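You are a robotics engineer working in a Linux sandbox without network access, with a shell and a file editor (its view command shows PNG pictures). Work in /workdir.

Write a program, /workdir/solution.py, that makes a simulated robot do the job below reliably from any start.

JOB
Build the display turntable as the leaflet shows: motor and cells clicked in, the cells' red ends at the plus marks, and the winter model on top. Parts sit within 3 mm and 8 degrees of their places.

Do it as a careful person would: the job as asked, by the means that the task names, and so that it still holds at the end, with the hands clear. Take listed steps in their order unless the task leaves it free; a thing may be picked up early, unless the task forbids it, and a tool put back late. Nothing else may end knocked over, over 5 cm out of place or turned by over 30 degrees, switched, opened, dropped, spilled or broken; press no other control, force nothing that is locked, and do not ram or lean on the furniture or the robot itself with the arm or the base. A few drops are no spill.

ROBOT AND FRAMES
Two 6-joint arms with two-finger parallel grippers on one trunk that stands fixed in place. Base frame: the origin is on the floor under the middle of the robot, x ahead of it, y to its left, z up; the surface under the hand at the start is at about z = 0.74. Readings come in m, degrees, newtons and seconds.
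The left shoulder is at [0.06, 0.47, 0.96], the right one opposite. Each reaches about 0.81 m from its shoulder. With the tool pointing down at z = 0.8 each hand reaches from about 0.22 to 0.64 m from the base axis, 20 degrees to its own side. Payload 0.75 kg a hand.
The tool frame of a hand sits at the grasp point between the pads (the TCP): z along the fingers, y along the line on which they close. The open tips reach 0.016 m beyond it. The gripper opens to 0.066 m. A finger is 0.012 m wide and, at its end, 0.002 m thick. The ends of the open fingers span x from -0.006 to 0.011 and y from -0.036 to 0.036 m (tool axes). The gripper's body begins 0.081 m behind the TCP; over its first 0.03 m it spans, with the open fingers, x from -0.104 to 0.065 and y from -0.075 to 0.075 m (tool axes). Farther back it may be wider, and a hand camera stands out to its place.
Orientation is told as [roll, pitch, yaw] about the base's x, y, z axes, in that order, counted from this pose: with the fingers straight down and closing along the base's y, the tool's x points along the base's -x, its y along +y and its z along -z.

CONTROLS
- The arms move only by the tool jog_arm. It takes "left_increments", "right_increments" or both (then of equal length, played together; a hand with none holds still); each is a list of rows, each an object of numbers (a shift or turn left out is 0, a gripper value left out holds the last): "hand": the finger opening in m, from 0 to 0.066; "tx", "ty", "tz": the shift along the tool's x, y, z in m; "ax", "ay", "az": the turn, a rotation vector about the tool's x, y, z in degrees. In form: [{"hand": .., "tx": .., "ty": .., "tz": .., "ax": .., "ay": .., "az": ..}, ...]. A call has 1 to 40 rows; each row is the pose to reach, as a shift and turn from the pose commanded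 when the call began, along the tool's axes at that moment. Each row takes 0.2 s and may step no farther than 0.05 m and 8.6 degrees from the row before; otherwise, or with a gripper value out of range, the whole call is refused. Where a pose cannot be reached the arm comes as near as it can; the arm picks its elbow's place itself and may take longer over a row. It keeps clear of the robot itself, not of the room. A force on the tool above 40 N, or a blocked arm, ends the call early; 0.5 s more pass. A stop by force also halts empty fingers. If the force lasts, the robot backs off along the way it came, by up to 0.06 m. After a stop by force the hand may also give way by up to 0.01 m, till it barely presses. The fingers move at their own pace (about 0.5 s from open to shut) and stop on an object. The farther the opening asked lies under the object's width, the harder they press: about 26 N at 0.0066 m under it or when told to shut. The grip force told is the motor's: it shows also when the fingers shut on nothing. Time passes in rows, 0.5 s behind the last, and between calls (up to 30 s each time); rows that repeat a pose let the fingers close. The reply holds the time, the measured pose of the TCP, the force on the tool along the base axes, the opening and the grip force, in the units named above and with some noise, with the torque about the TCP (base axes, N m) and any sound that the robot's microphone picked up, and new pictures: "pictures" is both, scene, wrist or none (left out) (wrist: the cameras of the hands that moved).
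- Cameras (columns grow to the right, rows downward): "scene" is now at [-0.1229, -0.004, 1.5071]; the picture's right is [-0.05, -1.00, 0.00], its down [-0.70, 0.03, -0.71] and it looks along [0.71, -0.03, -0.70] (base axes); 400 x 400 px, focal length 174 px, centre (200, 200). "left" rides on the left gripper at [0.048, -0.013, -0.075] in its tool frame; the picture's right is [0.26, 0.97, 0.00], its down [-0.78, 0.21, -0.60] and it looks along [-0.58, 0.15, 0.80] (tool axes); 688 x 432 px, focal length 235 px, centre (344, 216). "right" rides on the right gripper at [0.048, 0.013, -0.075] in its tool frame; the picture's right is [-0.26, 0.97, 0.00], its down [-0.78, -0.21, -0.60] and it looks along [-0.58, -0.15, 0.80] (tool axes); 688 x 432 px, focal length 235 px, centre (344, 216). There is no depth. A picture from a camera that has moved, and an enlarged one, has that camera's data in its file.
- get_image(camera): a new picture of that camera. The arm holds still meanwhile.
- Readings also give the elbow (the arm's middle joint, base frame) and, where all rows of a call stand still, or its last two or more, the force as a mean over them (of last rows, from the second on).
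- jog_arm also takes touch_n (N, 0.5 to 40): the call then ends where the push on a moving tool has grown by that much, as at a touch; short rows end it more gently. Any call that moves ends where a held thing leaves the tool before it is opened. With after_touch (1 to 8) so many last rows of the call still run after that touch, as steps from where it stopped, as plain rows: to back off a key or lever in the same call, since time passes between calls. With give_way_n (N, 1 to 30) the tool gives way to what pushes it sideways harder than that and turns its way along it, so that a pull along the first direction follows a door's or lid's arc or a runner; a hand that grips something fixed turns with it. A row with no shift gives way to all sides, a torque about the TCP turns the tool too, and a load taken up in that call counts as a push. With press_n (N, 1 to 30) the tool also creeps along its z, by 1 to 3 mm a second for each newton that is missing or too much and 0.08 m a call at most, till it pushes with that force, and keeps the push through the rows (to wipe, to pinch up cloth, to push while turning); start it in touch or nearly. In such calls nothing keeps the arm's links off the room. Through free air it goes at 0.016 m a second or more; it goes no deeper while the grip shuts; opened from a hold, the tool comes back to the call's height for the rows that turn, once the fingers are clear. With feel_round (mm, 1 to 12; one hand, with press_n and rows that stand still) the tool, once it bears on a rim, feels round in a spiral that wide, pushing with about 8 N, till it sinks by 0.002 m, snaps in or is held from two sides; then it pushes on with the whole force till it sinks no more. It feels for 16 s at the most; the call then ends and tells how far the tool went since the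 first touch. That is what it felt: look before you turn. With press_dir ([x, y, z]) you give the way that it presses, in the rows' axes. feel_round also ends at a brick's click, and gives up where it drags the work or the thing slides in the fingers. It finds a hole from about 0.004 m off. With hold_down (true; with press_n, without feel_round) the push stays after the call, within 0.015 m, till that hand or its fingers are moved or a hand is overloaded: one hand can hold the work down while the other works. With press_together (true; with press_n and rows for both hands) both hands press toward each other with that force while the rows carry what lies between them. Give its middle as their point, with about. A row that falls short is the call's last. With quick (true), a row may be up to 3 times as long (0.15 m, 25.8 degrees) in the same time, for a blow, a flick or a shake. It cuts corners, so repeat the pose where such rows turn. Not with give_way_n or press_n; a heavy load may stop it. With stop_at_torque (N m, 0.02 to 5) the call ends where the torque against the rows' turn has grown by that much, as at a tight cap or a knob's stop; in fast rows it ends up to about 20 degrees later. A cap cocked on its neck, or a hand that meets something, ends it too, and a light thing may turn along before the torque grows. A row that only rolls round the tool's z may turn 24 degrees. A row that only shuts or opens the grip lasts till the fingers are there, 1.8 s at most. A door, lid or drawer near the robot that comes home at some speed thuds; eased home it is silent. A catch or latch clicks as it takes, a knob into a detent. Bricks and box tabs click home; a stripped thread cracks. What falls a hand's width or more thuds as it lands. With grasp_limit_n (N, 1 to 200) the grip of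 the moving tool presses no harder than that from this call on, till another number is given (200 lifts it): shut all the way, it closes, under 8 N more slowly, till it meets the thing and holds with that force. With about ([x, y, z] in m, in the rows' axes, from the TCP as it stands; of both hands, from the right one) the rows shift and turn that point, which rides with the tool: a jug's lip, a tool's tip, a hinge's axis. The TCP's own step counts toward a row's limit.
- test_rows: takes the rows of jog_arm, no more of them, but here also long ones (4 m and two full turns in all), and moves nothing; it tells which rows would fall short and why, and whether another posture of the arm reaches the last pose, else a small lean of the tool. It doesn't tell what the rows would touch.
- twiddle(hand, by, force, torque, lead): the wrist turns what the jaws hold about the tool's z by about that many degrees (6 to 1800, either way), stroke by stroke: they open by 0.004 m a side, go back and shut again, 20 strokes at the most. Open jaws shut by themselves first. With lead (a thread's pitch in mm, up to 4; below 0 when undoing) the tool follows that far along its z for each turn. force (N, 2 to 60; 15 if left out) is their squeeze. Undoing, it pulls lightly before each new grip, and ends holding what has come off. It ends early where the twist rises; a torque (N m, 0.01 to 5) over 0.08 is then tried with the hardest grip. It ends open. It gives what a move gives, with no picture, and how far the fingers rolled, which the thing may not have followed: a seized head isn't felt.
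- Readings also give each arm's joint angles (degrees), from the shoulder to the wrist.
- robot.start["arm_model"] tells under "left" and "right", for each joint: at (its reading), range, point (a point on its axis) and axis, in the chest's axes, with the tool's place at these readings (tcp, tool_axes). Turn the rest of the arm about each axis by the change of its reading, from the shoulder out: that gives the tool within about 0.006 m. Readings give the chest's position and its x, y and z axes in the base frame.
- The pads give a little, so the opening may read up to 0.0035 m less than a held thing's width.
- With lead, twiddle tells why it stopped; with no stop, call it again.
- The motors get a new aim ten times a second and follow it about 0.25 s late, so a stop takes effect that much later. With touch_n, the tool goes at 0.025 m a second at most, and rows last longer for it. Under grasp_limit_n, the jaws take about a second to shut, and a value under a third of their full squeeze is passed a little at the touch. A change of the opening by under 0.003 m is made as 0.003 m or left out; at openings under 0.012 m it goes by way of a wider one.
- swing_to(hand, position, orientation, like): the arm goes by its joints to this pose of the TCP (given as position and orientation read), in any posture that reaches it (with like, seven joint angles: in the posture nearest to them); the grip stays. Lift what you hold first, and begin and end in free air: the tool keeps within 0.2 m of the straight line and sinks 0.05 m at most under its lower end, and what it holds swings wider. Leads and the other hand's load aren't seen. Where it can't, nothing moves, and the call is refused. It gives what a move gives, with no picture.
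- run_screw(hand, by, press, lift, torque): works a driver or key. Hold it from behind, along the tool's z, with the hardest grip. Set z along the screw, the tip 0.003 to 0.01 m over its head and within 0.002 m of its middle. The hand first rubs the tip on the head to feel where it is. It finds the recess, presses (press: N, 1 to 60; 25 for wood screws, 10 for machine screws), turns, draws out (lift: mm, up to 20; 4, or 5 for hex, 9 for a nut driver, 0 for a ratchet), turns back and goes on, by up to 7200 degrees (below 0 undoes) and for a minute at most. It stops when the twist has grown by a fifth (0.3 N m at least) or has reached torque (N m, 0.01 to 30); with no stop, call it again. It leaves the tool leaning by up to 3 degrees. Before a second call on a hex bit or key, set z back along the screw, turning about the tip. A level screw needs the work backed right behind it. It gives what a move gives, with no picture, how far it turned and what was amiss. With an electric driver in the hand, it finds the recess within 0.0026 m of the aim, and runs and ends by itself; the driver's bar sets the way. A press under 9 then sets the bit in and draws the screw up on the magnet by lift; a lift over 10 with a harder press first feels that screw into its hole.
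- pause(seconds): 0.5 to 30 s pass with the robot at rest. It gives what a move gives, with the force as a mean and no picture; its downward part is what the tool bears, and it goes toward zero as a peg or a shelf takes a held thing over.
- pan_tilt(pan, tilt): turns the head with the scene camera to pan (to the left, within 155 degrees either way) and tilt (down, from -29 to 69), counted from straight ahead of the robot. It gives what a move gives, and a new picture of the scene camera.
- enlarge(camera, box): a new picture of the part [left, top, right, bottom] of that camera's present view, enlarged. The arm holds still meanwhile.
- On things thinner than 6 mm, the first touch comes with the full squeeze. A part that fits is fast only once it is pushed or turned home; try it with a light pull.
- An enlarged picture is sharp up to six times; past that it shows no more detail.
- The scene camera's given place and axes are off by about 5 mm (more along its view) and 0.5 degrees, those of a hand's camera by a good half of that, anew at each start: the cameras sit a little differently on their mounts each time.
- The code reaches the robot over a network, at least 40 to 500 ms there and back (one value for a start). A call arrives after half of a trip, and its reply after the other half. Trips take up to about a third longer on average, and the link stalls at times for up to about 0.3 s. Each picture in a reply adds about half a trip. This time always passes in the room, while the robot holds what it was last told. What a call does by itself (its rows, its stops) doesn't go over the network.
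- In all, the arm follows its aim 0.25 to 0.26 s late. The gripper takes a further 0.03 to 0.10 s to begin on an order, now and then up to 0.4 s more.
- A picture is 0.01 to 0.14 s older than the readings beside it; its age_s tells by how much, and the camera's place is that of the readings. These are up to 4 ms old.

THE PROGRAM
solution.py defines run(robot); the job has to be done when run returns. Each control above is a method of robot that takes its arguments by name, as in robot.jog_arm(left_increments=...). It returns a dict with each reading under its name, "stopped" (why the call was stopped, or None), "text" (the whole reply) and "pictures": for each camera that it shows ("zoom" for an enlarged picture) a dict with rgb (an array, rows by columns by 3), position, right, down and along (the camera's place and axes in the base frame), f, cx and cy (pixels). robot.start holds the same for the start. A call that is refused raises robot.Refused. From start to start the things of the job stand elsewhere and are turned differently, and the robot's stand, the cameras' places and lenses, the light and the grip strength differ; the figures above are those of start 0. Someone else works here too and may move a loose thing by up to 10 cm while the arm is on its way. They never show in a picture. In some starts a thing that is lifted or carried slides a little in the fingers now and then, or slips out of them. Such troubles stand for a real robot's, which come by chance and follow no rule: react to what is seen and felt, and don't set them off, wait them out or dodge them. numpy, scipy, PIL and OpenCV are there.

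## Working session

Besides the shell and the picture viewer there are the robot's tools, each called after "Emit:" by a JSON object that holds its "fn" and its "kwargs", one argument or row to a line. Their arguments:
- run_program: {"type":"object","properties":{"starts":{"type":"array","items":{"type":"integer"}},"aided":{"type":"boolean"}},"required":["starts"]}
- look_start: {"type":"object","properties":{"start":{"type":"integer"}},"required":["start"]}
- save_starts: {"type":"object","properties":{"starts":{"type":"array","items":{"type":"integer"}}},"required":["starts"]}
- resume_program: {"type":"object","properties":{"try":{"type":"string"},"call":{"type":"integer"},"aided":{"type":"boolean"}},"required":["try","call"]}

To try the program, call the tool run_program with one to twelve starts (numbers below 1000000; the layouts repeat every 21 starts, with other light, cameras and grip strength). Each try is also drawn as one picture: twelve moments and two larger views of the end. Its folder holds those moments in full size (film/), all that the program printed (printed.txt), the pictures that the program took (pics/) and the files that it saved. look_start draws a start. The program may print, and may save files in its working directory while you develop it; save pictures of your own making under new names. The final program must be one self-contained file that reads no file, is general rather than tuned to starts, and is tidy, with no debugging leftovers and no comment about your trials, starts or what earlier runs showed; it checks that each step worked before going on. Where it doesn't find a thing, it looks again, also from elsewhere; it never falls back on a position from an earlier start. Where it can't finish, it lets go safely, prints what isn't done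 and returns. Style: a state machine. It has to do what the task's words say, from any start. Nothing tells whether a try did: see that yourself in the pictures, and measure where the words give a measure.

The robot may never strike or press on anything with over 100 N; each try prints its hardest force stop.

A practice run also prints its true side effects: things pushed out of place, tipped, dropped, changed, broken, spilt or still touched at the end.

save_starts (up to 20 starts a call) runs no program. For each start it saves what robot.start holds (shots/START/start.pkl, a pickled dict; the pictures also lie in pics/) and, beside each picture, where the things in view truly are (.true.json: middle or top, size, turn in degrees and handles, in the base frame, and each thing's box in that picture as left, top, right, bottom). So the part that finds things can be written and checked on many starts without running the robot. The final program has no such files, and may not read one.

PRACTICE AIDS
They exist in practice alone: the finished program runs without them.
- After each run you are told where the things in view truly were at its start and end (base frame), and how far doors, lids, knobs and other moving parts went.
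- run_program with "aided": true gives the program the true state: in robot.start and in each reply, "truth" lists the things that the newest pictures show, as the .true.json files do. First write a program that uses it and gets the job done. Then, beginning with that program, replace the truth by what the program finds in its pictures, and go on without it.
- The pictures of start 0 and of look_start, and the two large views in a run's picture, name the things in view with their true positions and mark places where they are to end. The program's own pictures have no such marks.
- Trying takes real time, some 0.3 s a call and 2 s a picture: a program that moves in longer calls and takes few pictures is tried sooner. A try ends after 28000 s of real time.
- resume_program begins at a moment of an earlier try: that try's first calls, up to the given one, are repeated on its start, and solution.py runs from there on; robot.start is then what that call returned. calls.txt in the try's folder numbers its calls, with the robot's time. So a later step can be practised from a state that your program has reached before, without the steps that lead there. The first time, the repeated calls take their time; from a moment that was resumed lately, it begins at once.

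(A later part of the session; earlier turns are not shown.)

```bash
cd /workdir; cat src/f_survey.py src/g_plan.py
```

```text
# ---------------------------------------------------------------- the table

CORNER, EXTENT = np.array([.17, .60]), (690, 1240)


def disc(radius):
    return cv2.getStructuringElement(cv2.MORPH_ELLIPSE, (2 * int(radius) + 1,) * 2)


def table_points(table):
    columns, rows = np.meshgrid(*map(np.arange, EXTENT))
    return np.dstack([CORNER[0] + columns * MM, CORNER[1] - rows * MM, np.full(rows.shape, table)])


def mosaic(robot, table, correction):
    """The table as the scene camera sees it, put together from enlargements and redrawn as from straight above."""
    picture = robot.pan_tilt(pan=0, tilt=48)['pictures']['scene']
    gains = grey_gains(picture['rgb'])
    whole = View(picture, shifted(camera_pose(picture), correction), gains)
    view, points = overhead(whole.pose[:3, 3], table, CORNER, EXTENT), table_points(table)
    pixels = whole.project(points)
    coarse = sample(whole.image, pixels)
    total, weights = coarse * 1e-3, np.full(EXTENT[::-1], 1e-3)
    size, wanted = whole.size[0] * max(whole.f / 900, 1 / 6), pixels[::10, ::10].reshape(-1, 2)
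    wanted = wanted[whole.inside(wanted, 1)]
    bands = int(np.ptp(wanted[:, 1]) / (size - 2)) + 1
    borders = np.linspace(wanted[:, 1].min(), wanted[:, 1].max(), bands + 1)
    for top, first, last in zip(np.linspace(borders[0], borders[-1] - size, bands), borders, borders[1:]):
        across = wanted[(wanted[:, 1] >= first) & (wanted[:, 1] <= last), 0]
        for left in np.linspace(across.min(), across.max() - size, int(np.ptp(across) / (size - 2)) + 1):
            corner = np.clip([left, top], 0, whole.size - size)
            picture = robot.enlarge(camera='scene', box=np.r_[corner, corner + size].tolist())['pictures']['zoom']
            tile = View(picture, shifted(camera_pose(picture), correction), gains)
            pixels = tile.project(points)
            weight, fine = np.clip(np.minimum(pixels, tile.size - 1 - pixels).min(2), 0, 15), sample(tile.image, pixels)
            total += fine * (weight[..., None] * np.median((coarse[weight > 0] + 1) / (fine[weight > 0] + 1), 0))
            weights += weight
    view.image = evened(total / weights[..., None])
    return view


def from_above(view, table):
    """The table as a hand's camera sees it, redrawn as from straight above and blank where it is not seen."""
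    above, pixels = overhead(view.pose[:3, 3], table, CORNER, EXTENT), view.project(table_points(table))
    hidden = cv2.dilate((Drawing(view, []).nearness > 0).astype(np.uint8), disc(8))
    image, shown = sample(view.image, pixels), view.inside(pixels) & (sample(hidden, pixels) == 0)
    image[~shown] = np.median(image[shown], 0)
    above.image = evened(image)
    return above


def evened(image):
    """The picture with the table's own slow shading and tint taken out."""
    u, v = np.meshgrid(*(np.linspace(-1, 1, n) for n in image.shape[1::-1]))
    terms = np.dstack([u ** i * v ** j for i in range(3) for j in range(4)])
    some, logs = terms[::8, ::8], np.log(cv2.blur(image, (5, 5))[::8, ::8] + 1)
    ground = np.median(logs, (0, 1))
    for tolerance in (.4, .25, .15, .12):
        miss = logs - ground
        plain = (np.abs(miss.mean(2)) < tolerance) & (np.ptp(miss, axis=2) < tolerance / 4)
        factors = np.linalg.solve(some[plain].T @ some[plain] + np.eye(12), some[plain].T @ (logs[plain] - 5))
        ground = 5 + some @ factors
    return (image * PAINTS['table'] / np.exp(5 + terms @ factors)).astype(np.float32)


class Survey:
    """Finds the things on the table, and the clutter between them, in a view from above."""

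    def __init__(self, view, table, doubted):
        self.view, self.table, self.doubted = view, table, doubted
        self.known, self.base, self.leaflet = [], None, 0.
        smooth = cv2.GaussianBlur(view.image, (0, 0), 1) + 4
        self.level = smooth.mean(2) / PAINTS['table'][0]
        self.tint = smooth / smooth.mean(2, keepdims=True) - 1
        self.grain = np.abs(cv2.GaussianBlur(np.log(self.level), (0, 0), 3) - np.log(self.level))
        self.open = np.ones(self.level.shape, bool)

    def take_stock(self, done):
        """The platter, and all parts but those of the steps done."""
        things = self.find(PLATTER, 1)
        self.base = None if COVER in done else next(iter(self.find(BASE, 1)), None)
        self.leaflet = self.find_leaflet()
        self.open &= self.leaflet == 0
        if self.base:
            self.open |= self.silhouette(self.base)
            self.explain([Thing(step.kind, self.base.pose @ step.seat) for step in done], 3)
        for kind in (MODEL, LARGE_GEAR, CELL, ROLLER, SMALL_GEAR, MOTOR):
            things += self.find(kind, kind.count - sum(step.kind is kind for step in done))
        if self.base:
            self.open &= ~self.silhouette(self.base)
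        return things

    def explain(self, things, margin=1):
        for thing in things:
            self.known.append(thing.body)
            self.open &= ~self.silhouette(thing, margin)

    def silhouette(self, thing, margin=1):
        return cv2.dilate((Drawing(self.view, [thing.body]).nearness > 0).astype(np.uint8), disc(margin)) > 0

    def ground(self, place):
        """The height of what a thing at this place lies on."""
        in_base = self.base and norm(place[:2] - self.base.pose[:2, 3]) < BASE.radius - .008
        return self.table + FLOOR * bool(in_base)

    def cue(self, kind):
        """How much the surroundings of each pixel look like this kind; also the height at which they do."""
        if kind is BASE:
            ring = np.pad(disc(80), 18) < disc(98)
            return cv2.filter2D((self.open & (self.level < .45)) * 1., -1, ring / ring.sum()), .012
        if kind is MODEL:
            alike, radius, height = np.clip(self.grain / .06, 0, 1) * (norm(self.tint) < .15) * (self.level > .4), 35, .03
        else:
            tint = COLOURS[PAINT[kind.cue]] / COLOURS[PAINT[kind.cue]].mean() - 1
            along = self.tint @ tint / (tint @ tint)
            aside = norm(self.tint - along[..., None] * tint) / norm(tint)
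            alike = np.clip(3 * along - 1.2, 0, 1) * np.clip(2 - 4 * aside / np.maximum(along, .1), 0, 1) * (along < 2.5)
            radius, height = {PLATTER: (80, .021), MOTOR: (5, .021), CELL: (9, .009)}.get(kind, (.8 * kind.radius / MM, .009))
        return cv2.filter2D(alike * self.open, -1, disc(radius) / disc(radius).sum()), height

    def find(self, kind, count):
        """Tries the likeliest spots for so many things of a kind, and keeps those whose shape fits best."""
        if not count:
            return []
        strength, height = self.cue(kind)
        radius = {MODEL: .048, BASE: .025, PLATTER: .025, CELL: .022}.get(kind, .014)
        found, kept = [], []
        for _ in range(count + 5):
            _, best, _, pixel = cv2.minMaxLoc(strength)
            if best < .12 or sum(thing.score > .8 for thing in kept) >= count:
                break
            cv2.circle(strength, pixel, int(min(kind.radius / MM + 5, 22 + .6 * kind.radius / MM)), 0, -1)
            ground = self.ground(self.view.on_level(np.array(pixel), self.table + FLOOR + height))
            place = self.view.on_level(np.array(pixel), ground + height) - Z * height
            backdrop = Drawing(self.view.around(place + Z * height, kind.radius + radius + .035), self.known)
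            sighting = kind.recognise(backdrop, place, radius)
            doubts = sum(other is kind and norm(where[:2] - sighting.pose[:2, 3]) < .015 for other, where in self.doubted)
            found.append(Thing(kind, sighting.pose, sighting.score - .1 * doubts))
            kept = []
            for thing in sorted(found, key=by_score, reverse=True):
                if thing.score > .5 and len(kept) < count and all(norm(thing.middle - other.middle) > .012 for other in kept):
                    kept.append(thing)
        self.explain(kept)
        return kept

    def foreground(self):
        """What is neither table nor one of the things."""
        odd = (norm(self.tint) > .045) | (self.grain > .07) | (self.level < .4)
        unexplained = cv2.erode(self.open.astype(np.uint8), disc(4))
        odd = cv2.morphologyEx(odd.astype(np.uint8) & unexplained, cv2.MORPH_CLOSE, disc(2))
        return cv2.morphologyEx(ndimage.binary_fill_holes(odd).astype(np.uint8), cv2.MORPH_OPEN, disc(4))

    def find_leaflet(self):
        """Heights of what stands at the far side, taken as a card that leans back from its foot."""
        _, labels, stats, _ = cv2.connectedComponentsWithStats(self.foreground())
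        wide = [label for label in np.unique(labels[:, -20:]) if label and
                stats[label, cv2.CC_STAT_AREA] > 5000 and stats[label, cv2.CC_STAT_LEFT] > EXTENT[0] / 2]
        behind = np.maximum.accumulate(cv2.dilate(np.isin(labels, wide).astype(np.uint8), disc(4)), axis=1)
        return np.minimum(np.cumsum(behind, axis=1) * 2 * MM, .3)

    def clutter(self):
        """Heights of everything but the things: the wooden rests are low, anything else may not be."""
        wooden = cv2.blur((self.tint[..., 0] - self.tint[..., 2] > .25) * 1., (25, 25)) > .2
        return np.maximum(self.leaflet, self.foreground() * np.where(wooden, .011, .03)).astype(np.float32)


# ---------------------------------------------------------------- planning

def hand_cloud(gap):
    """Points on the outside of the hand in the grip frame; those of its body lie a little beyond it."""
    points = []
    for back in (0, 3, 6, 10, 15, 21, 28, 36, 45, 60, 76):
        low, high = -5 - .355 * back, 5 + min(.2 * back, 11)
        for x, share in zip(np.linspace(low, high, 5 + back // 6), np.linspace(0, 1, 5 + back // 6)):
            points += [(x, side * (gap / MM / 2 + y), -back) for side in (1, -1)
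                       for y in (.1 * back, 1.5 + (.28 + .17 * share) * back)]
    for (low, high), half, back in (((-38, 22), 62, 70), ((25, 72), 36, 72), ((-110, 64), 77, 88)):
        points += [(x, y, -back) for x in np.linspace(low, high, 8) for y in np.linspace(-half, half, 9)]
    return np.array(points) * MM


class Relief:
    """The heights of what stands on the table, widened by several margins (in millimetres)."""

    def __init__(self, things, clutter, table):
        self.tops = np.maximum(heights([thing.body for thing in things], table, CORNER, EXTENT)[0], clutter)
        self.widened = {margin: table + cv2.dilate(self.tops, disc(margin)) for margin in (1, 3, 6)}
        self.widened[18] = table + cv2.dilate(self.tops, np.ones((37, 37)))
        self.distances = cv2.distanceTransform((self.tops < 2 * MM).astype(np.uint8), cv2.DIST_L2, 5) * MM

    @staticmethod
    def at(layer, points):
        columns, rows = np.clip(np.round((points[:, :2] - CORNER) * (1, -1) / MM).astype(int), 0, np.array(EXTENT) - 1).T
        return layer[rows, columns]

    def room(self, points, margin):
        """How far the lowest of the points is above what lies under it."""
        return (points[:, 2] - self.at(self.widened[margin], points)).min()

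    def tightness(self, points):
        return next((cost for margin, cost in ((6, 0), (3, 1.5), (1, 5)) if self.room(points, margin) > .5 * MM), np.inf)

    def free(self, places):
        """The distance from each place to the nearest thing."""
        return self.at(self.distances, places)


def off_way(places, start, end):
    """The level distances of places from the straight way between two others."""
    way, places = (end - start)[..., :2], (places - start)[..., :2]
    share = np.clip((places * way).sum(-1) / np.maximum(norm(way) ** 2, 1e-9), 0, 1)
    return norm(places - share[..., None] * way)


def easiest(arm, poses, gap, relief, offset=0., limit=np.inf):
    """Of these poses of the hand the one that the arm takes with the most ease and room: its cost and index."""
    cloud, best = hand_cloud(gap), (limit, None)
    for stretch, index in sorted((arm.stretch(pose), index) for index, pose in enumerate(poses)):
        pose, cost = poses[index], max(stretch - .55, 0) / .025 + max(.3 - stretch, 0) / .025
        if stretch > .593 or cost >= best[0]:
            continue
        cost += relief.tightness(carry(pose, cloud) + offset)
        joints = arm.solve(pose) if cost < best[0] else None
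        if joints is not None and arm.solve(shifted(pose, Z * .05), joints) is not None:
            spare = np.minimum(joints - arm.limits[:, 0], arm.limits[:, 1] - joints)
            cost += abs(joints[5]) / 5 + abs(joints[3]) / (45 * DEG) + max(3 - joints[4] / (15 * DEG), 0)
            cost += np.maximum(1 - spare / (10 * DEG), 0).sum() * 2
            if cost < best[0]:
                best = cost, index
    return best if best[1] is not None else (np.inf, None)


@dataclass
class Plan:
    """How one arm takes a thing to one of its targets."""
    cost: float
    arm: Arm
    grip: Grip
    pick: np.ndarray


def plan_move(arms, thing, targets, seating, before, after, offset=0.):
    """The cheapest plan, or None; the reliefs show what is round the thing before and after the move."""
    best = None
    for grip, arm in itertools.product(thing.kind.grips, arms):
        limit = (best.cost if best else np.inf) - grip.cost
        if limit <= 0:
            break
        if seating and abs(grip.pitch) > grip.hold.lean:
            continue
        picks = [thing.pose @ twin @ grip.pose for twin in grip.twins]
        pick_cost, index = easiest(arm, picks, grip.hold.opening, before, offset, limit)
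        if index is None:
            continue
        release = (grip.hold.width + 7) * MM
        place_cost, place = easiest(arm, [target @ grip.pose for target in targets], release, after, 0., limit - pick_cost)
        if place is not None:
            best = Plan(grip.cost + pick_cost + place_cost, arm, grip, picks[index])
    return best
```

```bash
cd /workdir; sed -n 1,330p src/h_builder.py
```

```text
# ---------------------------------------------------------------- the state machine

class State(enum.Enum):
    (SURVEY, CALIBRATE, CHOOSE, SEARCH, FETCH, GRASP, DRAG, SET_DOWN, CARRY, LINE_UP, SEAT, PRESS, CHECK, INSPECT,
     RECOVER, GIVE_UP, DONE) = range(17)


@dataclass
class Job:
    """A thing to be taken to its step's seat or, without a step, to a spot on the table."""
    thing: Thing
    plan: Plan
    step: Step = None
    spot: np.ndarray = None
    gripped: bool = False
    seat: np.ndarray = None
    goal: np.ndarray = None
    aside: np.ndarray = None
    tries: int = 0
    misses: list = field(default_factory=list)

    @property
    def arm(self):
        return self.plan.arm

    @property
    def kind(self):
        return self.thing.kind

    def count_try(self):
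        self.tries += 1
        if self.tries > 40:
            raise Trouble(f'no headway is made with the {self.kind.name}')


def spot_poses(thing, place):
    """The ways in which a thing may be set down at a place; the base keeps its direction."""
    yaws = [heading(thing.pose[:3, 0])] if thing.kind is BASE else np.radians(range(0, 360, 15))
    return [flat(*place, yaw) @ thing.kind.stances[0] for yaw in yaws]


def grid(xs, ys, height):
    return np.array([(x, y, height) for x in xs for y in ys])


class Builder:
    def __init__(self, robot):
        self.robot = robot
        self.left, self.right = self.arms = [Arm(robot, side) for side in ('left', 'right')]
        self.calibration = Calibration(self.arms, .74)
        self.correction, self.calibrated = np.zeros(3), False
        self.loose, self.clutter, self.doubted = [], 0., []
        self.done, self.clicked, self.job = [], [], None
        self.inspected, self.troubles = False, 0

    def run(self):
        state = State.SURVEY
        for count in itertools.count():
            if state is State.DONE:
                return
            if self.troubles > 30 or count > 1000:
                state = State.GIVE_UP
            try:
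                state = getattr(self, state.name.lower())()
            except (Trouble, self.robot.Refused) as trouble:
                print(f'{state.name.lower()}: {trouble}')
                self.troubles += 1
                state = State.DONE if state is State.GIVE_UP else State.RECOVER

    # What is known

    @property
    def table(self):
        return self.calibration.table

    @property
    def base(self):
        return self.calibration.base

    @property
    def to_do(self):
        return [step for step in STEPS if step not in self.done]

    def seated(self, base, but=None):
        return [Thing(step.kind, base @ step.seat) for step in self.done if step is not but]

    def relief(self, without=()):
        things = self.loose + self.seated(self.base) + [Thing(BASE, self.base)]
        return Relief([thing for thing in things if thing not in without and thing.kind not in without], self.clutter, self.table)

    def carried(self, arm):
        job = self.job
        return [Thing(job.kind, arm.pose @ arm.held)] if job and job.gripped and job.arm is arm else []

    def grounds(self, pose):
        """The heights on which a thing at this place may lie."""
        gap = apart(pose, self.base) - BASE.radius
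        return self.table + np.array([0] * int(gap > -.008) + [8, 16, 24, 32, 40] * int(gap < .008)) * MM

    # Moving about

    def park(self, arm):
        pose = frame((.28, .5 * arm.sign, 1.03), TOOL_DOWN)
        if norm(arm.pose[:3, 3] - pose[:3, 3]) > .04:
            self.cross(arm, pose)

    def travel(self, arm, pose, gap=None):
        self.park(self.right if arm is self.left else self.left)
        self.cross(arm, pose, gap)

    def cross(self, arm, pose, gap=None):
        """Up, across over everything on the way, and down to the pose."""
        relief, cloud = self.relief(), hand_cloud(OPEN)
        for thing in self.carried(arm):
            corners = carry(arm.held, thing.kind.shape.corners)
            cloud = np.r_[cloud, corners, (corners + arm.held[:3, 3]) / 2]
        way = [arm.camera(joints) @ arm.grip_in_camera for joints in [arm.joints] + arm.line(pose)]
        level = min(max(each[2, 3] - relief.room(carry(each, cloud), 18) for each in way) + .018, self.table + .17)
        arm.rise(level)
        above = next((shifted(pose, Z * step) for step in np.arange(level - pose[2, 3], 4 * MM, -5 * MM)
                      if arm.solve(shifted(pose, Z * step)) is not None), None)
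        if above is not None:
            arm.move(above, gap)
        arm.move(pose, gap, .03 if above is None else .01)

    def tour(self, arm, target, outlooks):
        """Takes the hand to each outlook on the target that it reaches: a turn, a distance short of it and a height."""
        outward = unit((target - arm.shoulder) * (1, 1, 0))
        relief, cloud = self.relief(), hand_cloud(OPEN)
        for swing, back, height in outlooks:
            back = max(back, (target - arm.shoulder) @ outward - .64)
            facing = turn(Z * (heading(outward) + (np.clip(swing, -50, 50) if back > .09 else swing) * DEG)) @ TOOL_DOWN
            for lean in range(0, 33, 4):
                pose = frame(target + Z * height - outward * back, turn(np.cross(outward, Z) * lean * DEG) @ facing)
                if arm.stretch(pose) < .585 and arm.solve(pose) is not None and relief.room(carry(pose, cloud), 18) > .015:
                    self.travel(arm, pose, OPEN)
                    yield
                    break

    def let_go(self, arm):
        arm.load = 0.
        arm.relax()
        arm.grip(np.clip(arm.gap + 8 * MM, 16 * MM, OPEN))
        self.job.gripped, arm.held = False, np.eye(4)
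        arm.rise(arm.pose[2, 3] + .045)

    def abandon_job(self):
        """Lowers what is still in the hand till it bears, and lets go of it."""
        job = self.job
        if job.gripped and job.arm.gap > 3 * MM and job.kind is not BASE:
            pose = self.carried(job.arm)[0].pose
            with contextlib.suppress(Trouble):
                job.arm.sink(shifted(pose, Z * (self.table - pose[2, 3])), 3 * MM, 5 * MM, np.inf)
        self.let_go(job.arm)
        self.job = None

    # Looking with the hands

    def sight_base(self, arm, unchecked=()):
        """Fits the base, or the platter on it, in the hand's view and feeds the calibration; gives the base as this hand sees it.

        The parts of the unchecked steps are expected in their seats, but not relied on."""
        if COVER in unchecked:
            return self.base
        view, covered = arm.look(), COVER in self.done
        shape, lift = (PLATTER.shape, COVER.seat) if covered else (BASE.shape, np.eye(4))

        def backdrop(base):
            others = self.seated(base, but=COVER) + [Thing(step.kind, base @ step.seat) for step in unchecked]
            return Drawing(view, [thing.body for thing in others + self.carried(arm) + [Thing(BASE, base)] * covered])

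        for radius, yaws in ((.012, (0,)), (.045, (0,) if covered else range(-24, 25, 6))):
            pose = search(backdrop(self.base), shape, [self.base @ lift @ twist for twist in turns(Z, yaws)], radius).pose
            for _ in range(2):
                sighting = fit(backdrop(pose @ inverse(lift)), shape, pose, pose, spread(5, 15))
                pose = sighting.pose
            sighting.pose = COVER.kind.aligned(pose, self.base) @ inverse(lift) if covered else pose
            if sighting.score < .5 or sighting.count < 80:
                continue
            if not self.calibration.update(arm, view, sighting):
                if sighting.score < .7:
                    continue
                self.calibration.base_moved(sighting.pose)
                self.calibration.update(arm, view, sighting)
            return arm.camera(arm.joints) @ inverse(view.pose) @ sighting.pose
        raise Trouble('the base is not where it was')

    def look_round_base(self, arm):
        for _ in self.tour(arm, self.base[:3, 3], ((0, .06, .11), (80, .03, .1), (-80, .03, .1), (160, 0, .11), (0, .14, .09))):
            self.sight_base(arm)

    def sight_fingers(self, arm):
        """Finds the fingers' ends in the hand's own view, and with them how its camera is mounted."""
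        for yaw in (0, -50, 50):
            self.travel(arm, frame((.3, .35 * arm.sign, .96), turn(Z * yaw * DEG) @ TOOL_DOWN), OPEN)
            view, shape = arm.look(), fingertips_shape(arm.gap)
            view.screens = []
            backdrop, expected = Drawing(view, []), view.pose @ arm.grip_in_camera
            start = search(backdrop, shape, [expected], .012, level=False).pose
            sighting = fit(backdrop, shape, start, expected, spread(.1, 3), reaches=(8, 6, 4, 3, 2.5))
            if sighting.score > .7:
                arm.grip_in_camera = inverse(view.pose) @ sighting.pose
                arm.mount = TIPS @ inverse(arm.grip_in_camera)
                return
        raise Trouble(f'the {arm.side} fingers are not seen')

    @staticmethod
    def close_view(arm, thing, margin):
        """A view enlarged on a thing, so far that it and a margin round it just fit."""
        distance = norm(thing.middle - arm.camera(arm.joints)[:3, 3])
        return arm.look(thing.middle, np.clip(.85 * distance / (thing.kind.radius + margin), 1, 2.2))

    def sight_loose(self, arm, thing, radius):
        """The pose of a thing that is expected within the radius of where it was seen: flat on the ground, if that fits."""
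        kind = thing.kind
        if kind is BASE:
            return self.sight_base(arm)
        view = self.close_view(arm, thing, radius + .01)
        backdrop = Drawing(view, [other.body for other in self.seated(self.base) + [Thing(BASE, self.base)]])
        swings = range(-36, 37, 12) if radius > .01 and kind.axis is not Z else (0,)
        places = [np.r_[thing.pose[:2, 3], ground] for ground in self.grounds(thing.pose)]
        guesses = [flat(*places[0], heading(thing.pose[:3, 0])) @ kind.stances[0], thing.pose]
        best = Sighting(thing.pose, 0.)
        for guess in guesses[:1 + (norm(difference(*guesses) / spread(3, 2)) > 1)]:
            sighting = kind.locate(backdrop, [nudged(guess, np.r_[Z * swing * DEG, 0, 0, 0]) for swing in swings], radius)
            best = sighting if sighting.score > best.score + .06 else best
        for place in places:
            if best.score < kind.plain:
                sighting = kind.recognise(backdrop, place, max(radius, .012))
                best = sighting if sighting.score > best.score + .06 else best
        if best.score < .52:
            self.doubted.append((kind, thing.pose[:3, 3]))
            raise Trouble(f'the {kind.name} is not where it was seen')
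        return kind.aligned(best.pose, thing.pose)

    def sight_held(self, arm):
        """Measures how the part sits between the fingers, where it can only slide along the pads or turn on them."""
        thing = self.carried(arm)[0]
        view = self.close_view(arm, thing, .02)
        view.pose = inverse(arm.grip_in_camera)
        backdrop = Drawing(view, [])
        best = thing.kind.fit(backdrop, arm.held, spread([.3, .5, .3], [3, .1, 2]))
        for slide, tip in ((0, 0), (4, 0), (-4, 0), (0, 12), (0, -12), (8, 0), (-8, 0), (0, 24), (0, -24)):
            start = shifted(frame(rotation=turn(Y * tip * DEG)) @ arm.held, X * slide * MM)
            sighting = thing.kind.fit(backdrop, start, spread([.3, 5, .3], [3, .1, 2]))
            best = sighting if sighting.score > best.score + .05 else best
            if best.score > thing.kind.plain:
                break
        if best.score < .5:
            raise Trouble(f'the {thing.kind.name} is not seen in the hand')
        arm.held = best.pose

    def check_grip(self):
        job = self.job
        if abs(job.arm.gap / MM - (job.plan.grip.hold.width - 1.3)) > 3.5 + 4 * (job.kind is MODEL):
            raise Trouble(f'the {job.kind.name} is not in the fingers')

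    def sits(self, arm, step, base):
        """Whether the hand's camera sees the step's part in its seat."""
        kind, thing = step.kind, Thing(step.kind, base @ step.seat)
        view = self.close_view(arm, thing, .02)
        backdrop = Drawing(view, [other.body for other in self.seated(base, but=step) + [Thing(BASE, base)]])
        if kind is PLATTER:
            sighting, room = kind.fit(backdrop, kind.search(backdrop, [thing.pose], .012)[0], spread(3, 5)), 3.5 * MM
        else:
            sighting, room = kind.fit(backdrop, thing.pose, spread([.3, .3, 4], [3, 3, .3])), 2.2 * MM
        miss = difference(kind.aligned(sighting.pose, thing.pose), thing.pose)
        tilt = norm(miss[:2]) * kind.radius
        return sighting.score > .5 and norm(miss[3:]) < room and tilt < 3 * MM and abs(miss[2]) < 5 * DEG

    def not_in_place(self, arm, steps):
        """Those of the steps whose parts are not seen in their seats from any side."""
        outlooks = [(swing, .01, .085 + .045 * (COVER in self.done)) for swing in (0, 90, -90, 160)]
        for _ in self.tour(arm, self.base[:3, 3], outlooks):
            base = self.sight_base(arm, steps)
            steps = [step for step in steps if not self.sits(arm, step, base)]
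            if not steps:
                break
        return steps

    # Choosing what to do

    def awkwardness(self, places):
        """How far a base there stands beyond where both arms work on it with upright hands."""
        return np.maximum(*(norm((places - arm.shoulder)[..., :2]) - reach for arm, reach in zip(self.arms, (.505, .575))))

    def base_job(self):
        """Slides the base within easy reach, after clearing its way of small parts."""
        base, start = Thing(BASE, self.base), self.base[:3, 3]
        small = [thing for thing in self.loose if thing.kind in SMALL and apart(thing.pose, base.pose) > BASE.radius]
        relief = self.relief(without=(BASE, *SMALL))
        places = grid(np.arange(.28, .5, .005), np.arange(-.1, .16, .005), self.table)
        passage = np.min([relief.free(start + share * (places - start)) for share in np.linspace(.1, 1, 10)], 0)
        passable = (passage > min(BASE.radius + .01, relief.free(start[None])[0] - .002)) & (relief.free(places) > BASE.radius + .008)
        in_way = [off_way(thing.middle, start, places) < min(BASE.radius + thing.kind.radius + .014, norm((thing.middle - start)[:2]) - MM)
                  for thing in small]
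        cost = np.maximum(self.awkwardness(places), 0) + .012 * np.sum(in_way, 0) + .1 * np.maximum(BASE.radius + .03 - relief.free(places), 0)
        best = np.argmin(np.where(passable, cost, np.inf))
        if not passable[best] or self.awkwardness(places[best]) > self.awkwardness(start) - .02:
            return None
        for thing, blocks in zip(small, in_way):
            if blocks[best]:
                return self.staging_job(thing, places[best])
        plan = plan_move(self.arms, base, spot_poses(base, places[best]), False, relief, relief)
        return plan and Job(base, plan, spot=places[best])

    def step_job(self, step, things):
        """Seats the handiest of the things, or first brings one where that can be done."""
        seats, jobs = [self.base @ seat for seat in step.seats], []
        for thing in things:
            relief = self.relief(without=[thing])
            plan = plan_move(self.arms, thing, seats, True, relief, relief)
            jobs += [Job(thing, plan, step)] if plan else []
        if jobs:
            return min(jobs, key=lambda job: job.plan.cost)
        jobs = (self.staging_job(thing) for thing in sorted(things, key=lambda thing: norm(thing.middle - self.left.shoulder)))
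        return next(filter(None, jobs), None)

    def free_spots(self, thing, base_goal=None):
        """Free spots on the table, first those that are near the thing and handy for the arm that is to seat it."""
        places, start = grid(np.arange(.26, .6, .01), np.arange(-.5, .5, .01), self.table), self.base[:3, 3]
        room = self.relief(without=[thing]).free(places)
        room = np.minimum(room, off_way(places, start, start if base_goal is None else base_goal) - BASE.radius - .01)
        reach = norm((places - (self.left if thing.kind in SMALL else self.right).shoulder)[:, :2])
        cost = 4 * np.maximum(np.abs(reach - .43) - .1, 0) + norm((places - thing.middle)[:, :2]) + \
            3 * np.maximum(thing.kind.radius + .04 - room, 0)
        cost[room < thing.kind.radius + .018] = np.inf
        while np.isfinite(cost.min()):
```

```bash
cd /workdir; sed -n 330,640p src/h_builder.py
```

```text
        while np.isfinite(cost.min()):
            place = places[cost.argmin()]
            yield place
            cost[norm(places - place) < .035] = np.inf

    def staging_job(self, thing, base_goal=None):
        relief = self.relief(without=[thing])
        for place in itertools.islice(self.free_spots(thing, base_goal), 25):
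            plan = plan_move(self.arms, thing, spot_poses(thing, place), False, relief, relief)
            if plan:
                return Job(thing, plan, spot=place)
        return None

    def targets(self):
        job = self.job
        return [self.base @ seat for seat in job.step.seats] if job.step else spot_poses(job.thing, job.spot)

    def handiest(self, targets):
        """The index of the target to which the hand brings the part most easily, as it holds it now."""
        arm = self.job.arm
        poses = [target @ inverse(arm.held) for target in targets]
        upright = np.argsort([pose[2, 2] for pose in poses])
        _, index = easiest(arm, [poses[index] for index in upright], arm.gap + 8 * MM, self.relief())
        if index is None:
            raise Trouble(f'the {self.job.kind.name} cannot be put in place as it is held')
        return upright[index]

    # The states

    def survey(self):
        for arm in self.arms:
            self.park(arm)
        survey = Survey(mosaic(self.robot, self.table, self.correction), self.table, self.doubted)
        self.loose, self.clutter = survey.take_stock(self.done), survey.clutter()
        base = survey.base and survey.base.pose
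        platter = next((thing for thing in self.loose if thing.kind is PLATTER), None)
        if base is None and platter and self.calibrated:
            felt = survey.view.project(carry(platter.pose, Z * .021))
            platter.pose = frame(survey.view.on_level(felt, (self.base @ STEPS[-1].seat)[2, 3]) - Z * .021)
            if COVER in self.done:
                self.loose.remove(platter)
                base = shifted(self.base, (platter.pose - self.base)[:3, 3] * (1, 1, 0))
            elif apart(platter.pose, self.base) < BASE.radius:
                base = self.base
        if base is None:
            raise Trouble('the base is not found')
        if not self.calibrated or norm(difference(base, self.base) / spread(8, 15)) > 1:
            self.calibration.base_moved(base)
        return State.CHOOSE if self.calibrated else State.CALIBRATE

    def calibrate(self):
        surveyed = self.base
        for arm in self.arms:
            self.sight_fingers(arm)
        self.calibration = Calibration(self.arms, self.table)
        self.calibration.base_moved(surveyed)
        for arm in self.arms[::-1]:
            self.look_round_base(arm)
        shift = difference(self.base, surveyed)[3:]
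        self.correction, self.calibrated = self.correction + shift, True
        self.loose = [Thing(thing.kind, shifted(thing.pose, shift)) for thing in self.loose]
        self.clutter = ndimage.shift(self.clutter, (-shift[1] / MM, shift[0] / MM), order=0, mode='nearest')
        return State.CHOOSE

    def choose(self):
        self.job = None
        if not self.to_do:
            return State.DONE
        step = self.to_do[0]
        things = [thing for thing in self.loose if thing.kind is step.kind]
        if step is COVER and not self.inspected:
            return State.INSPECT
        if not things:
            return State.SEARCH
        if COVER not in self.done and self.awkwardness(self.base[:3, 3]) > .035:
            self.job = self.base_job()
        self.job = self.job or self.step_job(step, things)
        if not self.job:
            raise Trouble(f'the {step.kind.name} cannot be taken where it lies')
        return State.FETCH

    def search(self):
        """Looks with the hands for a part that the scene camera does not show: in its seat, then all over the table."""
        step = self.to_do[0]
        if not step.clicks and not self.not_in_place(self.right, [step]):
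            self.done.append(step)
            return State.CHOOSE
        targets = [self.base[:3, 3], *grid((.32, .55), (.4, .13), self.table), *grid((.32, .55), (-.13, -.4), self.table)]
        for target, arm in zip(targets, [self.left] * 5 + [self.right] * 4):
            for _ in self.tour(arm, target, ((0, .06, .19), (160, -.04, .19))):
                survey = Survey(from_above(arm.look(), self.table), self.table, self.doubted)
                survey.base = Thing(BASE, self.base)
                survey.known.append(survey.base.body)
                survey.explain(self.loose + self.seated(self.base), 4)
                found = survey.find(step.kind, 1)
                if found:
                    self.loose += found
                    return State.CHOOSE
        raise Trouble(f'no {step.kind.name} is found')

    @property
    def above_pick(self):
        """Where the fingers' ends are just above the thing to be taken."""
        job = self.job
        top = carry(job.thing.pose, job.kind.shape.corners)[:, 2].max()
        return shifted(job.plan.pick, Z * (top + 9 * MM - job.plan.pick[2, 3]))

    def fetch(self):
        """Brings the hand over the thing, looks at it, and plans the grip anew."""
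        job = self.job
        arm, thing, expected = job.arm, job.thing, job.thing.pose
        job.count_try()
        relief = self.relief(without=[BASE if job.kind is BASE else thing])
        self.travel(arm, shifted(self.above_pick, Z * .03), OPEN)
        thing.pose = self.sight_loose(arm, thing, .025)
        for step in self.to_do:
            if step.kind is job.kind and apart(self.base @ step.seat, thing.pose) < .008 and \
                    self.sits(arm, step, self.sight_base(arm, [step])):
                self.loose.remove(thing)
                job.step, arm.clicked = step, False
                return State.PRESS
        near = norm(difference(thing.pose, expected) / spread(15, 12)) < 1
        offset = (expected - thing.pose)[:3, 3] * (1, 1, 0) * near
        plan = plan_move([arm], thing, self.targets(), job.step is not None, relief, relief, offset)
        if not plan and not near:
            return State.CHOOSE
        job.plan = plan or replace(job.plan, pick=thing.pose @ inverse(expected) @ job.plan.pick)
        if norm(difference(job.plan.pick, arm.pose)[:3]) > 20 * DEG:
            self.travel(arm, shifted(self.above_pick, Z * .005))
        return State.GRASP

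    def grasp(self):
        job = self.job
        arm, thing, grip = job.arm, job.thing, job.plan.grip
        job.count_try()
        arm.settle(self.above_pick, 2 * MM, 3 * MM)
        expected, thing.pose = thing.pose, self.sight_loose(arm, thing, .008)
        pick = job.plan.pick = thing.pose @ inverse(expected) @ job.plan.pick
        change = norm(difference(thing.pose, expected) / spread(8, 4))
        if change > 1:
            return State.FETCH if change > 2.5 else State.GRASP
        arm.grip(grip.hold.opening)
        arm.sink(pick, -7 * MM, 6 * MM)
        if arm.sink(pick) > 3.5 * MM:
            raise Trouble(f'the fingers do not get down round the {job.kind.name}')
        arm.settle(pick, 1.5 * MM, 1.8 * MM)
        arm.grip(0.)
        self.check_grip()
        planned = inverse(grip.pose)
        arm.held = nudged(planned, difference(inverse(arm.pose) @ pick @ planned, planned) * (0, 1, 0, 1, 0, 1))
        job.gripped, job.tries, arm.load, arm.clicked = True, 0, job.kind.weight, False
        if job.kind is BASE:
            return State.DRAG
        self.loose.remove(thing)
        arm.rise(arm.pose[2, 3] + .015)
        self.check_grip()
        return State.CARRY if job.step else State.SET_DOWN

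    def drag(self):
        """Slides the base by its spindle."""
        job, start = self.job, self.job.arm.pose
        job.arm.move(shifted(start, (job.spot - self.base[:3, 3]) * (1, 1, 0)), stride=.01)
        self.calibration.base_moved(shifted(self.base, (job.arm.pose - start)[:3, 3]))
        self.let_go(job.arm)
        for arm in sorted(self.arms, key=lambda arm: arm is not job.arm):
            self.look_round_base(arm)
        return State.CHOOSE

    def set_down(self):
        job, targets = self.job, self.targets()
        arm, goal = job.arm, targets[self.handiest(targets)]
        self.travel(arm, shifted(goal, Z * .015) @ inverse(arm.held))
        self.check_grip()
        if arm.sink(goal, 6 * MM, guided=4 * MM) > 8 * MM:
            raise Trouble(f'something is under the {job.kind.name}')
        self.let_go(arm)
        self.loose.append(Thing(job.kind, goal))
        return State.CHOOSE

    def carry(self):
        """Brings the part over its seat."""
        job = self.job
        job.seat = job.step.seats[self.handiest(self.targets())]
        self.travel(job.arm, shifted(self.base @ job.seat, Z * (job.step.entry + .01)) @ inverse(job.arm.held))
        return State.LINE_UP

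    def line_up(self):
        """Sees the part and the base together and sets the goal; after misses it lies on a spiral round the seat."""
        job, arm = self.job, self.job.arm
        job.count_try()
        self.check_grip()
        self.sight_held(arm)
        seat = (self.base if job.step is COVER else self.sight_base(arm)) @ job.seat
        # A part that bore too high or too low lies farther along the camera's ray than it seems, or less far.
        ray, count = seat[:3, 3] + Z * job.step.entry - arm.camera(arm.joints)[:3, 3], len(job.misses)
        lengths = [miss for miss in job.misses if abs(miss) < 3.5 * MM]
        aside = .8 * MM * max(count - 2, 0) ** .5 * turn(Z * count * 137.5 * DEG) @ X
        job.aside = aside + ray / ray[2] * (np.mean(lengths) if lengths else 0)
        job.goal = shifted(seat, job.aside)
        hover = shifted(job.goal, Z * (job.step.entry + 6 * MM))
        miss = norm(arm.miss(hover) / spread(4, 7))
        if miss > 2.5:
            return State.CARRY
        arm.settle(hover, 2 * MM)
        return State.LINE_UP if miss > 1 else State.SEAT

    def seat(self):
        job, arm, step = self.job, self.job.arm, self.job.step
        height = arm.sink(job.goal, 4 * MM, guided=step.guided)
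        if height > step.guided and not arm.clicked:
            job.misses.append(height + job.aside[2] - step.entry)
            arm.nudge(shifted(job.goal, Z * (step.entry + 6 * MM)), MM)
            if len(job.misses) > 15:
                raise Trouble(f'the {job.kind.name} does not go into its seat')
            return State.LINE_UP
        if step.clicks:
            arm.press(22)
        self.let_go(arm)
        return State.PRESS

    def press(self):
        """Presses on a part that is to click with the fingers' ends, harder each time, till it does."""
        job, arm, step = self.job, self.job.arm, self.job.step
        for force in (27, 36, 46) if step.clicks else ():
            if arm.clicked:
                break
            seat = self.sight_base(arm, [step]) @ step.seat
            top, facing = carry(seat, Z * step.kind.shape.corners[:, 2].max()), arm.pose[:3, :3]
            upright = frame(top, turn(between(facing[:, 2], -Z)) @ facing)
            goal = upright if arm.stretch(upright) < .593 else frame(top, facing)
            arm.move(shifted(goal, Z * .015), 5 * MM, .01)
            if arm.sink(goal, 6 * MM, guided=6 * MM) < 9 * MM:
                arm.press(force)
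            arm.rise(top[2] + .04)
        return State.CHECK

    def check(self):
        """A click shows that a part is home; any other has to be seen in its seat."""
        arm, step = self.job.arm, self.job.step
        arm.grip(OPEN)
        if step.clicks and arm.clicked:
            self.clicked.append(step)
        elif not self.sits(arm, step, self.sight_base(arm, [step])) and self.not_in_place(arm, [step]):
            return self.take_back([step])
        self.done.append(step)
        return State.CHOOSE

    def inspect(self):
        """Looks at all that lies loose in the base before the platter covers it."""
        amiss = self.not_in_place(self.right, [step for step in self.done if step not in self.clicked])
        self.inspected = not amiss
        return self.take_back(amiss)

    def take_back(self, steps):
        """The parts of these steps are not in place; they are first looked for at their seats."""
        for step in steps:
            print(f'the {step.kind.name} does not sit in its seat')
            self.loose.append(Thing(step.kind, self.base @ step.seat))
        self.done, self.troubles = [step for step in self.done if step not in steps], self.troubles + len(steps)
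        return State.CHOOSE

    def recover(self):
        """Puts down what is still in the hand, then looks at the table anew."""
        job = self.job
        if job:
            job.arm.wait()
            if job.gripped and job.step and job.step.clicks and job.arm.clicked:
                self.let_go(job.arm)
                return State.CHECK
            if job.gripped and job.step and job.arm.gap > 3 * MM:
                job.step, job.spot = None, next(self.free_spots(job.thing), None)
                if job.spot is not None:
                    return State.SET_DOWN
            self.abandon_job()
        return State.SURVEY

    def give_up(self):
        print('Not done:', ', '.join(step.kind.name for step in self.to_do))
        if self.job:
            self.abandon_job()
        return State.DONE


def run(robot):
    builder = Builder(robot)
    builder.run()
    for step in builder.done:
        if step.clicks and step not in builder.clicked:
            print(f'The {step.kind.name} is in its seat, but was not heard to click.')
    for arm in builder.arms:
        with contextlib.suppress(Trouble, robot.Refused):
            builder.park(arm)
```

```bash
cd /workdir; cat dev/wrap.py dev/dbg.py dev/sum.py dev/dry.py dev/lv.py dev/mk.sh; ls shots | tr '\n' ' '
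```

```text
import time,os,traceback
NAMES={'green cell':CELL,'orange roller':ROLLER,'small motor':MOTOR,'small gear':SMALL_GEAR,'large gear':LARGE_GEAR,'turntable platter':PLATTER,'turntable base':BASE,'mounted winter model':MODEL}
class G: n=0; robot=None; b=None; verbose=False; last=None; state=None
_print=print
def print(*a): _print('%4d'%len(G.robot.log),*a,flush=True)
def saveview(view,bodies,tag):
    G.n+=1; n='%03d_%d_%s'%(G.n,len(G.robot.log),tag.replace(' ',''))
    cv2.imwrite('o%s.jpg'%n,overlay(view,bodies)[...,::-1],[cv2.IMWRITE_JPEG_QUALITY,85])
    pickle.dump((cv2.imencode('.png',view.image.clip(0,255).astype(np.uint8))[1],view.f,view.centre,view.pose,[p for _,p in bodies],[p for _,p in view.screens],G.gap),open('v%s.pkl'%n,'wb'))
def wrap(cls,name):
    def deco(f):
        orig=getattr(cls,name); setattr(cls,name,lambda *a,**k:f(orig,*a,**k))
    return deco
@wrap(Arm,'look')
def _(o,s,*a,**k):
    G.last=o(s,*a,**k); G.gap=s.gap; return G.last
@wrap(Arm,'listen')
def _(o,s,r):
    o(s,r)
    if r.get('heard') and G.robot: print('      HEARD',r['heard'],'F',s.force)
@wrap(Kind,'fit')
def _(o,s,*a,**k):
    r=o(s,*a,**k); G.fits.append(r); return r
@wrap(Model,'fit')
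def _(o,s,*a,**k):
    r=o(s,*a,**k); G.fits.append(r); return r
G.fits=[]
def scores(): return ' '.join('%.2f'%f.score for f in G.fits[:12])
@wrap(Calibration,'update')
def _(o,s,arm,view,sg):
    d=difference(sg.pose,s.base); r=o(s,arm,view,sg); print('    base',arm.side,'%.2f'%sg.score,sg.count,d6(d),'' if r else 'SURPRISE')
    if sg.score<.8 or not r: saveview(view,[(PLATTER.shape,sg.pose@COVER.seat) if COVER in G.b.done else (BASE.shape,sg.pose)],'base')
    return r
@wrap(Builder,'sight_base')
def _(o,s,arm,*a):
    try: return o(s,arm,*a)
    except Trouble: saveview(G.last,[(BASE.shape,s.calibration.base)],'nobase'); raise
@wrap(Builder,'sight_loose')
def _(o,s,arm,thing,radius):
    G.fits=[]; p=thing.pose
    try: p=o(s,arm,thing,radius); return p
    finally:
        if thing.kind is not BASE: print('    loose',thing.kind.name,scores(),d6(difference(p,thing.pose)),'z %.1f tilt %.0f'%((p[2,3]-s.table)*1e3,np.degrees(np.arccos(min(1,p[2,2]))))); saveview(G.last,[(thing.kind.shape,p)],'loose'+thing.kind.name)
@wrap(Builder,'sight_held')
def _(o,s,arm):
    G.fits=[]; h=arm.held; k=s.job.thing.kind
    try: o(s,arm)
    finally: print('    held',k.name,scores(),d6(difference(arm.held,h)),'gap %.1f'%(arm.gap*1e3)); saveview(G.last,[(k.shape,arm.held)],'held'+k.name)
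@wrap(Builder,'sits')
def _(o,s,arm,step,base):
    G.fits=[]; r=o(s,arm,step,base); f=max(G.fits,key=lambda f:f.score); print('    sits',step.kind.name,r,scores(),d6(difference(inverse(base)@f.pose,step.seat))); saveview(G.last,[(step.kind.shape,f.pose)],'sits'+step.kind.name); return r
@wrap(Arm,'sink')
def _(o,s,goal,*a,**k):
    tr=[]; nd=s.nudge
    def nudge(*x,**y): nd(*x,**y); tr.append('%.1f,%.1f,%.1f/%d'%(*s.miss(goal)[3:]*1e3,s.force[2]))
    s.nudge=nudge
    try: return o(s,goal,*a,**k)
    finally: del s.nudge; print('    sink',d6(s.miss(goal)),'F',s.force,'|',' '.join(tr) if G.state in('seat','press') else len(tr))
@wrap(Arm,'press')
def _(o,s,f):
    z=s.pose[2,3]; n=len(G.robot.log)
    try: o(s,f)
    finally: print('    press',f,'dz %.1f'%((s.pose[2,3]-z)*1e3),'F',s.force,[int(r[s.side+'_contact_force'][2]) for _,_,r in G.robot.log[n:]],s.reply['stopped'] or '')
def state(name):
    @wrap(Builder,name)
    def _(o,s):
        G.b=s; j=s.job; G.state=name
        if name=='choose': dump(s)
        if name not in ('choose','grasp','line_up') and not (name=='press' and (j.arm.clicked or not j.step.clicks)):
            print(name.upper(),'t=%d/%d'%(max(a.reply['time_s'] for a in s.arms),time.time()-G.t0),*((j.kind.name,j.arm.side,'seat' if j.step else 'spot %s'%j.spot,'cost %.1f pitch %d'%(j.plan.cost,j.plan.grip.pitch),show(j.thing.pose)) if name=='fetch' else (j.kind.name,len(j.misses),j.aside*1e3,np.degrees(j.arm.joints).round()) if name=='seat' else ()))
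        r=o(s)
        if name=='survey': print('   ',' '.join('%s %.2f'%(t.kind.name,t.score) for t in s.loose))
        if name=='calibrate': print('   ',s.calibration.state[[0,1,2,3,4,5,12,13,14,15,16,17]]/DEG,'table %.1f'%(s.table*1e3),s.correction*1e3)
        return r
for _n in State:
    if _n is not State.DONE: state(_n.name.lower())
@wrap(Survey,'clutter')
def _(o,s):
    c=o(s); G.n+=1; im=overlay(s.view,s.known,g=1)
    for lo,col in ((.005,(0,0,255)),(.02,(255,0,255))):
        m=(c>lo).astype(np.uint8); im[(cv2.dilate(m,np.ones((2,2)))-m)>0]=col
    n='%03d_%d_survey'%(G.n,len(G.robot.log)); cv2.imwrite('o%s.jpg'%n,np.rot90(im)[...,::-1]); v=s.view
    pickle.dump((cv2.imencode('.png',v.image.clip(0,255).astype(np.uint8))[1],v.f,v.centre,v.pose,[],[],0),open('v%s.pkl'%n,'wb')); return c
KINDS=list(NAMES.values())
def dump(s):
    arm=lambda a:{k:getattr(a,k) for k in ('mount','nominal_mount','offsets','grip_in_camera','gains','slack','aim','adrift','zero','points','axes','tool','limits','shoulder','joints','gap','force')}
    c=s.calibration
    pickle.dump(dict(arms=[arm(a) for a in s.arms],cal=(c.state,c.covariance,c.mounts),correction=s.correction,loose=[(KINDS.index(t.kind),t.pose) for t in s.loose],clutter=cv2.imencode('.png',(s.clutter*1e4).astype(np.uint16))[1],done=[STEPS.index(x) for x in s.done],clicked=[STEPS.index(x) for x in s.clicked],inspected=s.inspected),open('state%d.pkl'%len(G.robot.log),'wb'))
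def restore(s,d):
    for a,x in zip(s.arms,d['arms']): a.__dict__.update(x)
    c=s.calibration; c.state,c.covariance,c.mounts=d['cal']; s.correction=d['correction']; s.calibrated=True
    s.loose=[Thing(KINDS[k],p) for k,p in d['loose']]; s.clutter=cv2.imdecode(d['clutter'],-1).astype(np.float32)/1e4; s.done=[STEPS[i] for i in d['done']]; s.clicked=[STEPS[i] for i in d['clicked']]; s.inspected=d['inspected']
_run=run
def run(robot):
    G.robot=robot=Logged(robot); G.t0=time.time()
    try: _run(robot)
    except Exception: _print(traceback.format_exc())
    finally: robot.save(); print('END troubles',G.b.troubles,'done',len(G.b.done),'real %d'%(time.time()-G.t0))

# ---- development only
import pickle
np.set_printoptions(suppress=True, linewidth=200, precision=2)
def show(p): return '[%s | %s]' % (' '.join('%.1f' % v for v in p[:3,3]*1e3), ' '.join('%.1f' % v for v in np.degrees(turn_vector(p[:3,:3]))))
def d6(d): return 'mm[%s] deg[%s]' % (' '.join('%.2f' % v for v in d[3:]*1e3), ' '.join('%.1f' % v for v in np.degrees(d[:3])))
def overlay(view, bodies, sc=1., g=.7, screens=False):
    im = np.clip(255*(np.clip(view.image,0,255)/255.)**g,0,255).astype(np.uint8); im = cv2.resize(im, None, fx=sc, fy=sc, interpolation=cv2.INTER_CUBIC)
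    for b,(shape,pose) in enumerate(bodies):
        o = Outline(Drawing(view, [x for i,x in enumerate(bodies) if i!=b]), shape, pose, True, 4.)
        for u,s in zip(o.pixels,o.signed): cv2.circle(im, tuple(np.round(((u+.5)*sc-.5)*8).astype(int)), 6, ((0,255,0) if b%2==0 else (255,255,0)) if s else (0,200,255), -1, cv2.LINE_AA, 3)
    if screens:
        m = cv2.resize((Drawing(view, []).paint==PAINT['hidden']).astype(np.uint8), im.shape[1::-1], interpolation=cv2.INTER_NEAREST)
        im[(cv2.dilate(m,np.ones((2,2)))-m)>0]=(255,0,255)
    return im
def tile(name, ims, cols=3):
    h=max(i.shape[0] for i in ims); w=max(i.shape[1] for i in ims); rows=-(-len(ims)//cols)
    A=np.zeros((h*rows,w*cols,3),np.uint8)
    for k,i in enumerate(ims): A[k//cols*h:k//cols*h+i.shape[0],k%cols*w:k%cols*w+i.shape[1]]=i
    cv2.imwrite(name,A[...,::-1])
class Logged:
    def __init__(s,robot): s.robot=robot; s.start=robot.start; s.Refused=robot.Refused; s.log=[]
    def __getattr__(s,name):
        def call(**k):
            r=getattr(s.robot,name)(**k); s.log.append((name,k,{a:b for a,b in r.items() if a!='pictures'})); return r
        return call
    def save(s): pickle.dump(s.log,open('log.pkl','wb'))
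STD=None
def news(a):
    return [l for l in a.reply['text'].split('\n') if l.strip() and not l.startswith(('left','right','chest','head','time_s')) or 'sound' in l or 'click' in l]
import sys,re,glob
# compact summary of runs
for d in sorted(sum((glob.glob(f'/workdir/runs/{a}*') for a in sys.argv[1:]),[])):
    L=open(d+'/printed.txt').read().split('\n'); out=[]; pokes={}; cur=None
    for l in L:
        t=l[5:]
        if t.startswith('FETCH'):
            m=re.match(r'FETCH t=\S+ (.*?) (left|right) (seat|spot)',t); out.append('%s%s%s'%(m[1][:3],m[2][0].upper(),'' if m[3]=='seat' else '>'))
        elif t.startswith('SEAT'): out[-1]+='.'
        elif t.startswith('PRESS'): out[-1]+='P'
        elif 'HEARD' in t:
            m=re.search(r'HEARD (.*) F \[(.*)\]',t); out.append('<%s %d>'%(m[1],float(m[2].split()[2])))
        elif t.startswith(('SEARCH','GIVE_UP','END','Not done','The ','the ')) or re.match(r'[a-z_]+: ',t) or 'SURPRISE' in t or 'Error' in l or 'Traceback' in l: out.append('\n   [%s %s]'%(l[:4].strip(),t[:110].strip()))
    print(d.split('/')[-1],' '.join(out))
import sys,time; sys.path.insert(0,'/workdir/dev')
import lay
exec(open('/workdir/dev/sv.py').read())
class R:
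    Refused=KeyError
def setup(s):
    r=R(); r.start=pickle.load(open(f'/workdir/shots/{s}/start.pkl','rb')); b=Builder(r); T=lay.things(s); bodies=[]
    for t in T:
        p=flat(*t['centre'][:2],.74,t['yaw']*DEG); k=NAMES.get(t['name'])
        if k is BASE: b.calibration.base_moved(p)
        elif k: b.loose.append(Thing(k,p@(flat(0,.017) if k is MODEL else np.eye(4))@k.stances[0]))
        elif 'rest' in t['name']: bodies.append((Shape().prism(oblong(t['size'][0]*500+2,t['size'][1]*500+2),0,11,'dark').done(),p))
    bx=b.calibration.base[0,3]; b.clutter=heights(bodies,.74,CORNER,EXTENT)[0]
    xs=CORNER[0]+np.arange(EXTENT[0])*MM; ys=CORNER[1]-np.arange(EXTENT[1])*MM
    b.clutter=np.maximum(b.clutter,np.where((ys[:,None]<.16)&(ys[:,None]>-.26),np.clip((xs-max(.69,bx+.1))*2,0,.3),0)); b.clutter[:,xs<.212]=.03; b.clutter=b.clutter.astype(np.float32)
    b.inspected=True; return b
if __name__=='__main__':
  for s in map(int,sys.argv[1:]):
    b=setup(s); out=[]; t0=time.time()
    try:
        for _ in range(22):
            if b.choose() is not State.FETCH: break
            j=b.job; k=j.thing.kind
            out.append('%s%s%s%d/%.0f'%(k.name[:3],j.plan.arm.side[0].upper(),'' if j.step else '>(%.2f %.2f)'%tuple(j.spot[:2]),j.plan.grip.pitch,j.plan.cost))
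            if k is BASE: b.calibration.base_moved(spot_poses(j.thing,j.spot)[0]); continue
            b.loose.remove(j.thing)
            if j.step: b.done.append(j.step)
            else:
                j.plan.arm.held=inverse(j.plan.grip.pose); j.plan.arm.gap=j.plan.grip.hold.width*MM; P=spot_poses(j.thing,j.spot); b.loose.append(Thing(k,P[b.handiest(P)]))
    except Trouble as e: out.append('TROUBLE %s'%e)
    print(s,'%.0fs'%(time.time()-t0),' '.join(out),flush=True)
import sys,glob,pickle,time
exec(''.join(open(f).read() for f in sorted(glob.glob('/workdir/src/*.py')))+open('/workdir/dev/dbg.py').read())
def loadview(f,shrink=1.):
    png,ff,c,pose,bodies,screens,gap=pickle.load(open(f,'rb')); im=cv2.imdecode(png,-1)
    if shrink!=1: im=cv2.resize(im,None,fx=shrink,fy=shrink,interpolation=cv2.INTER_AREA)
    v=View(dict(rgb=im,f=ff*shrink,cx=(c[0]+.5)*shrink,cy=(c[1]+.5)*shrink),pose,np.ones(3)); v.screens=[(hand_shape(gap),p) for p in screens]
    return v,bodies
KIND={k.name.replace(' ',''):k for k in (CELL,ROLLER,MOTOR,SMALL_GEAR,LARGE_GEAR,PLATTER,MODEL)}
cd /workdir; cat src/*.py dev/dbg.py dev/wrap.py "$@" > solution.py; python3 -c "exec(open('/workdir/solution.py').read())"
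0 1 10 11 12 13 14 15 16 17 18 19 2 3 4 5 6 7 8 9 
```

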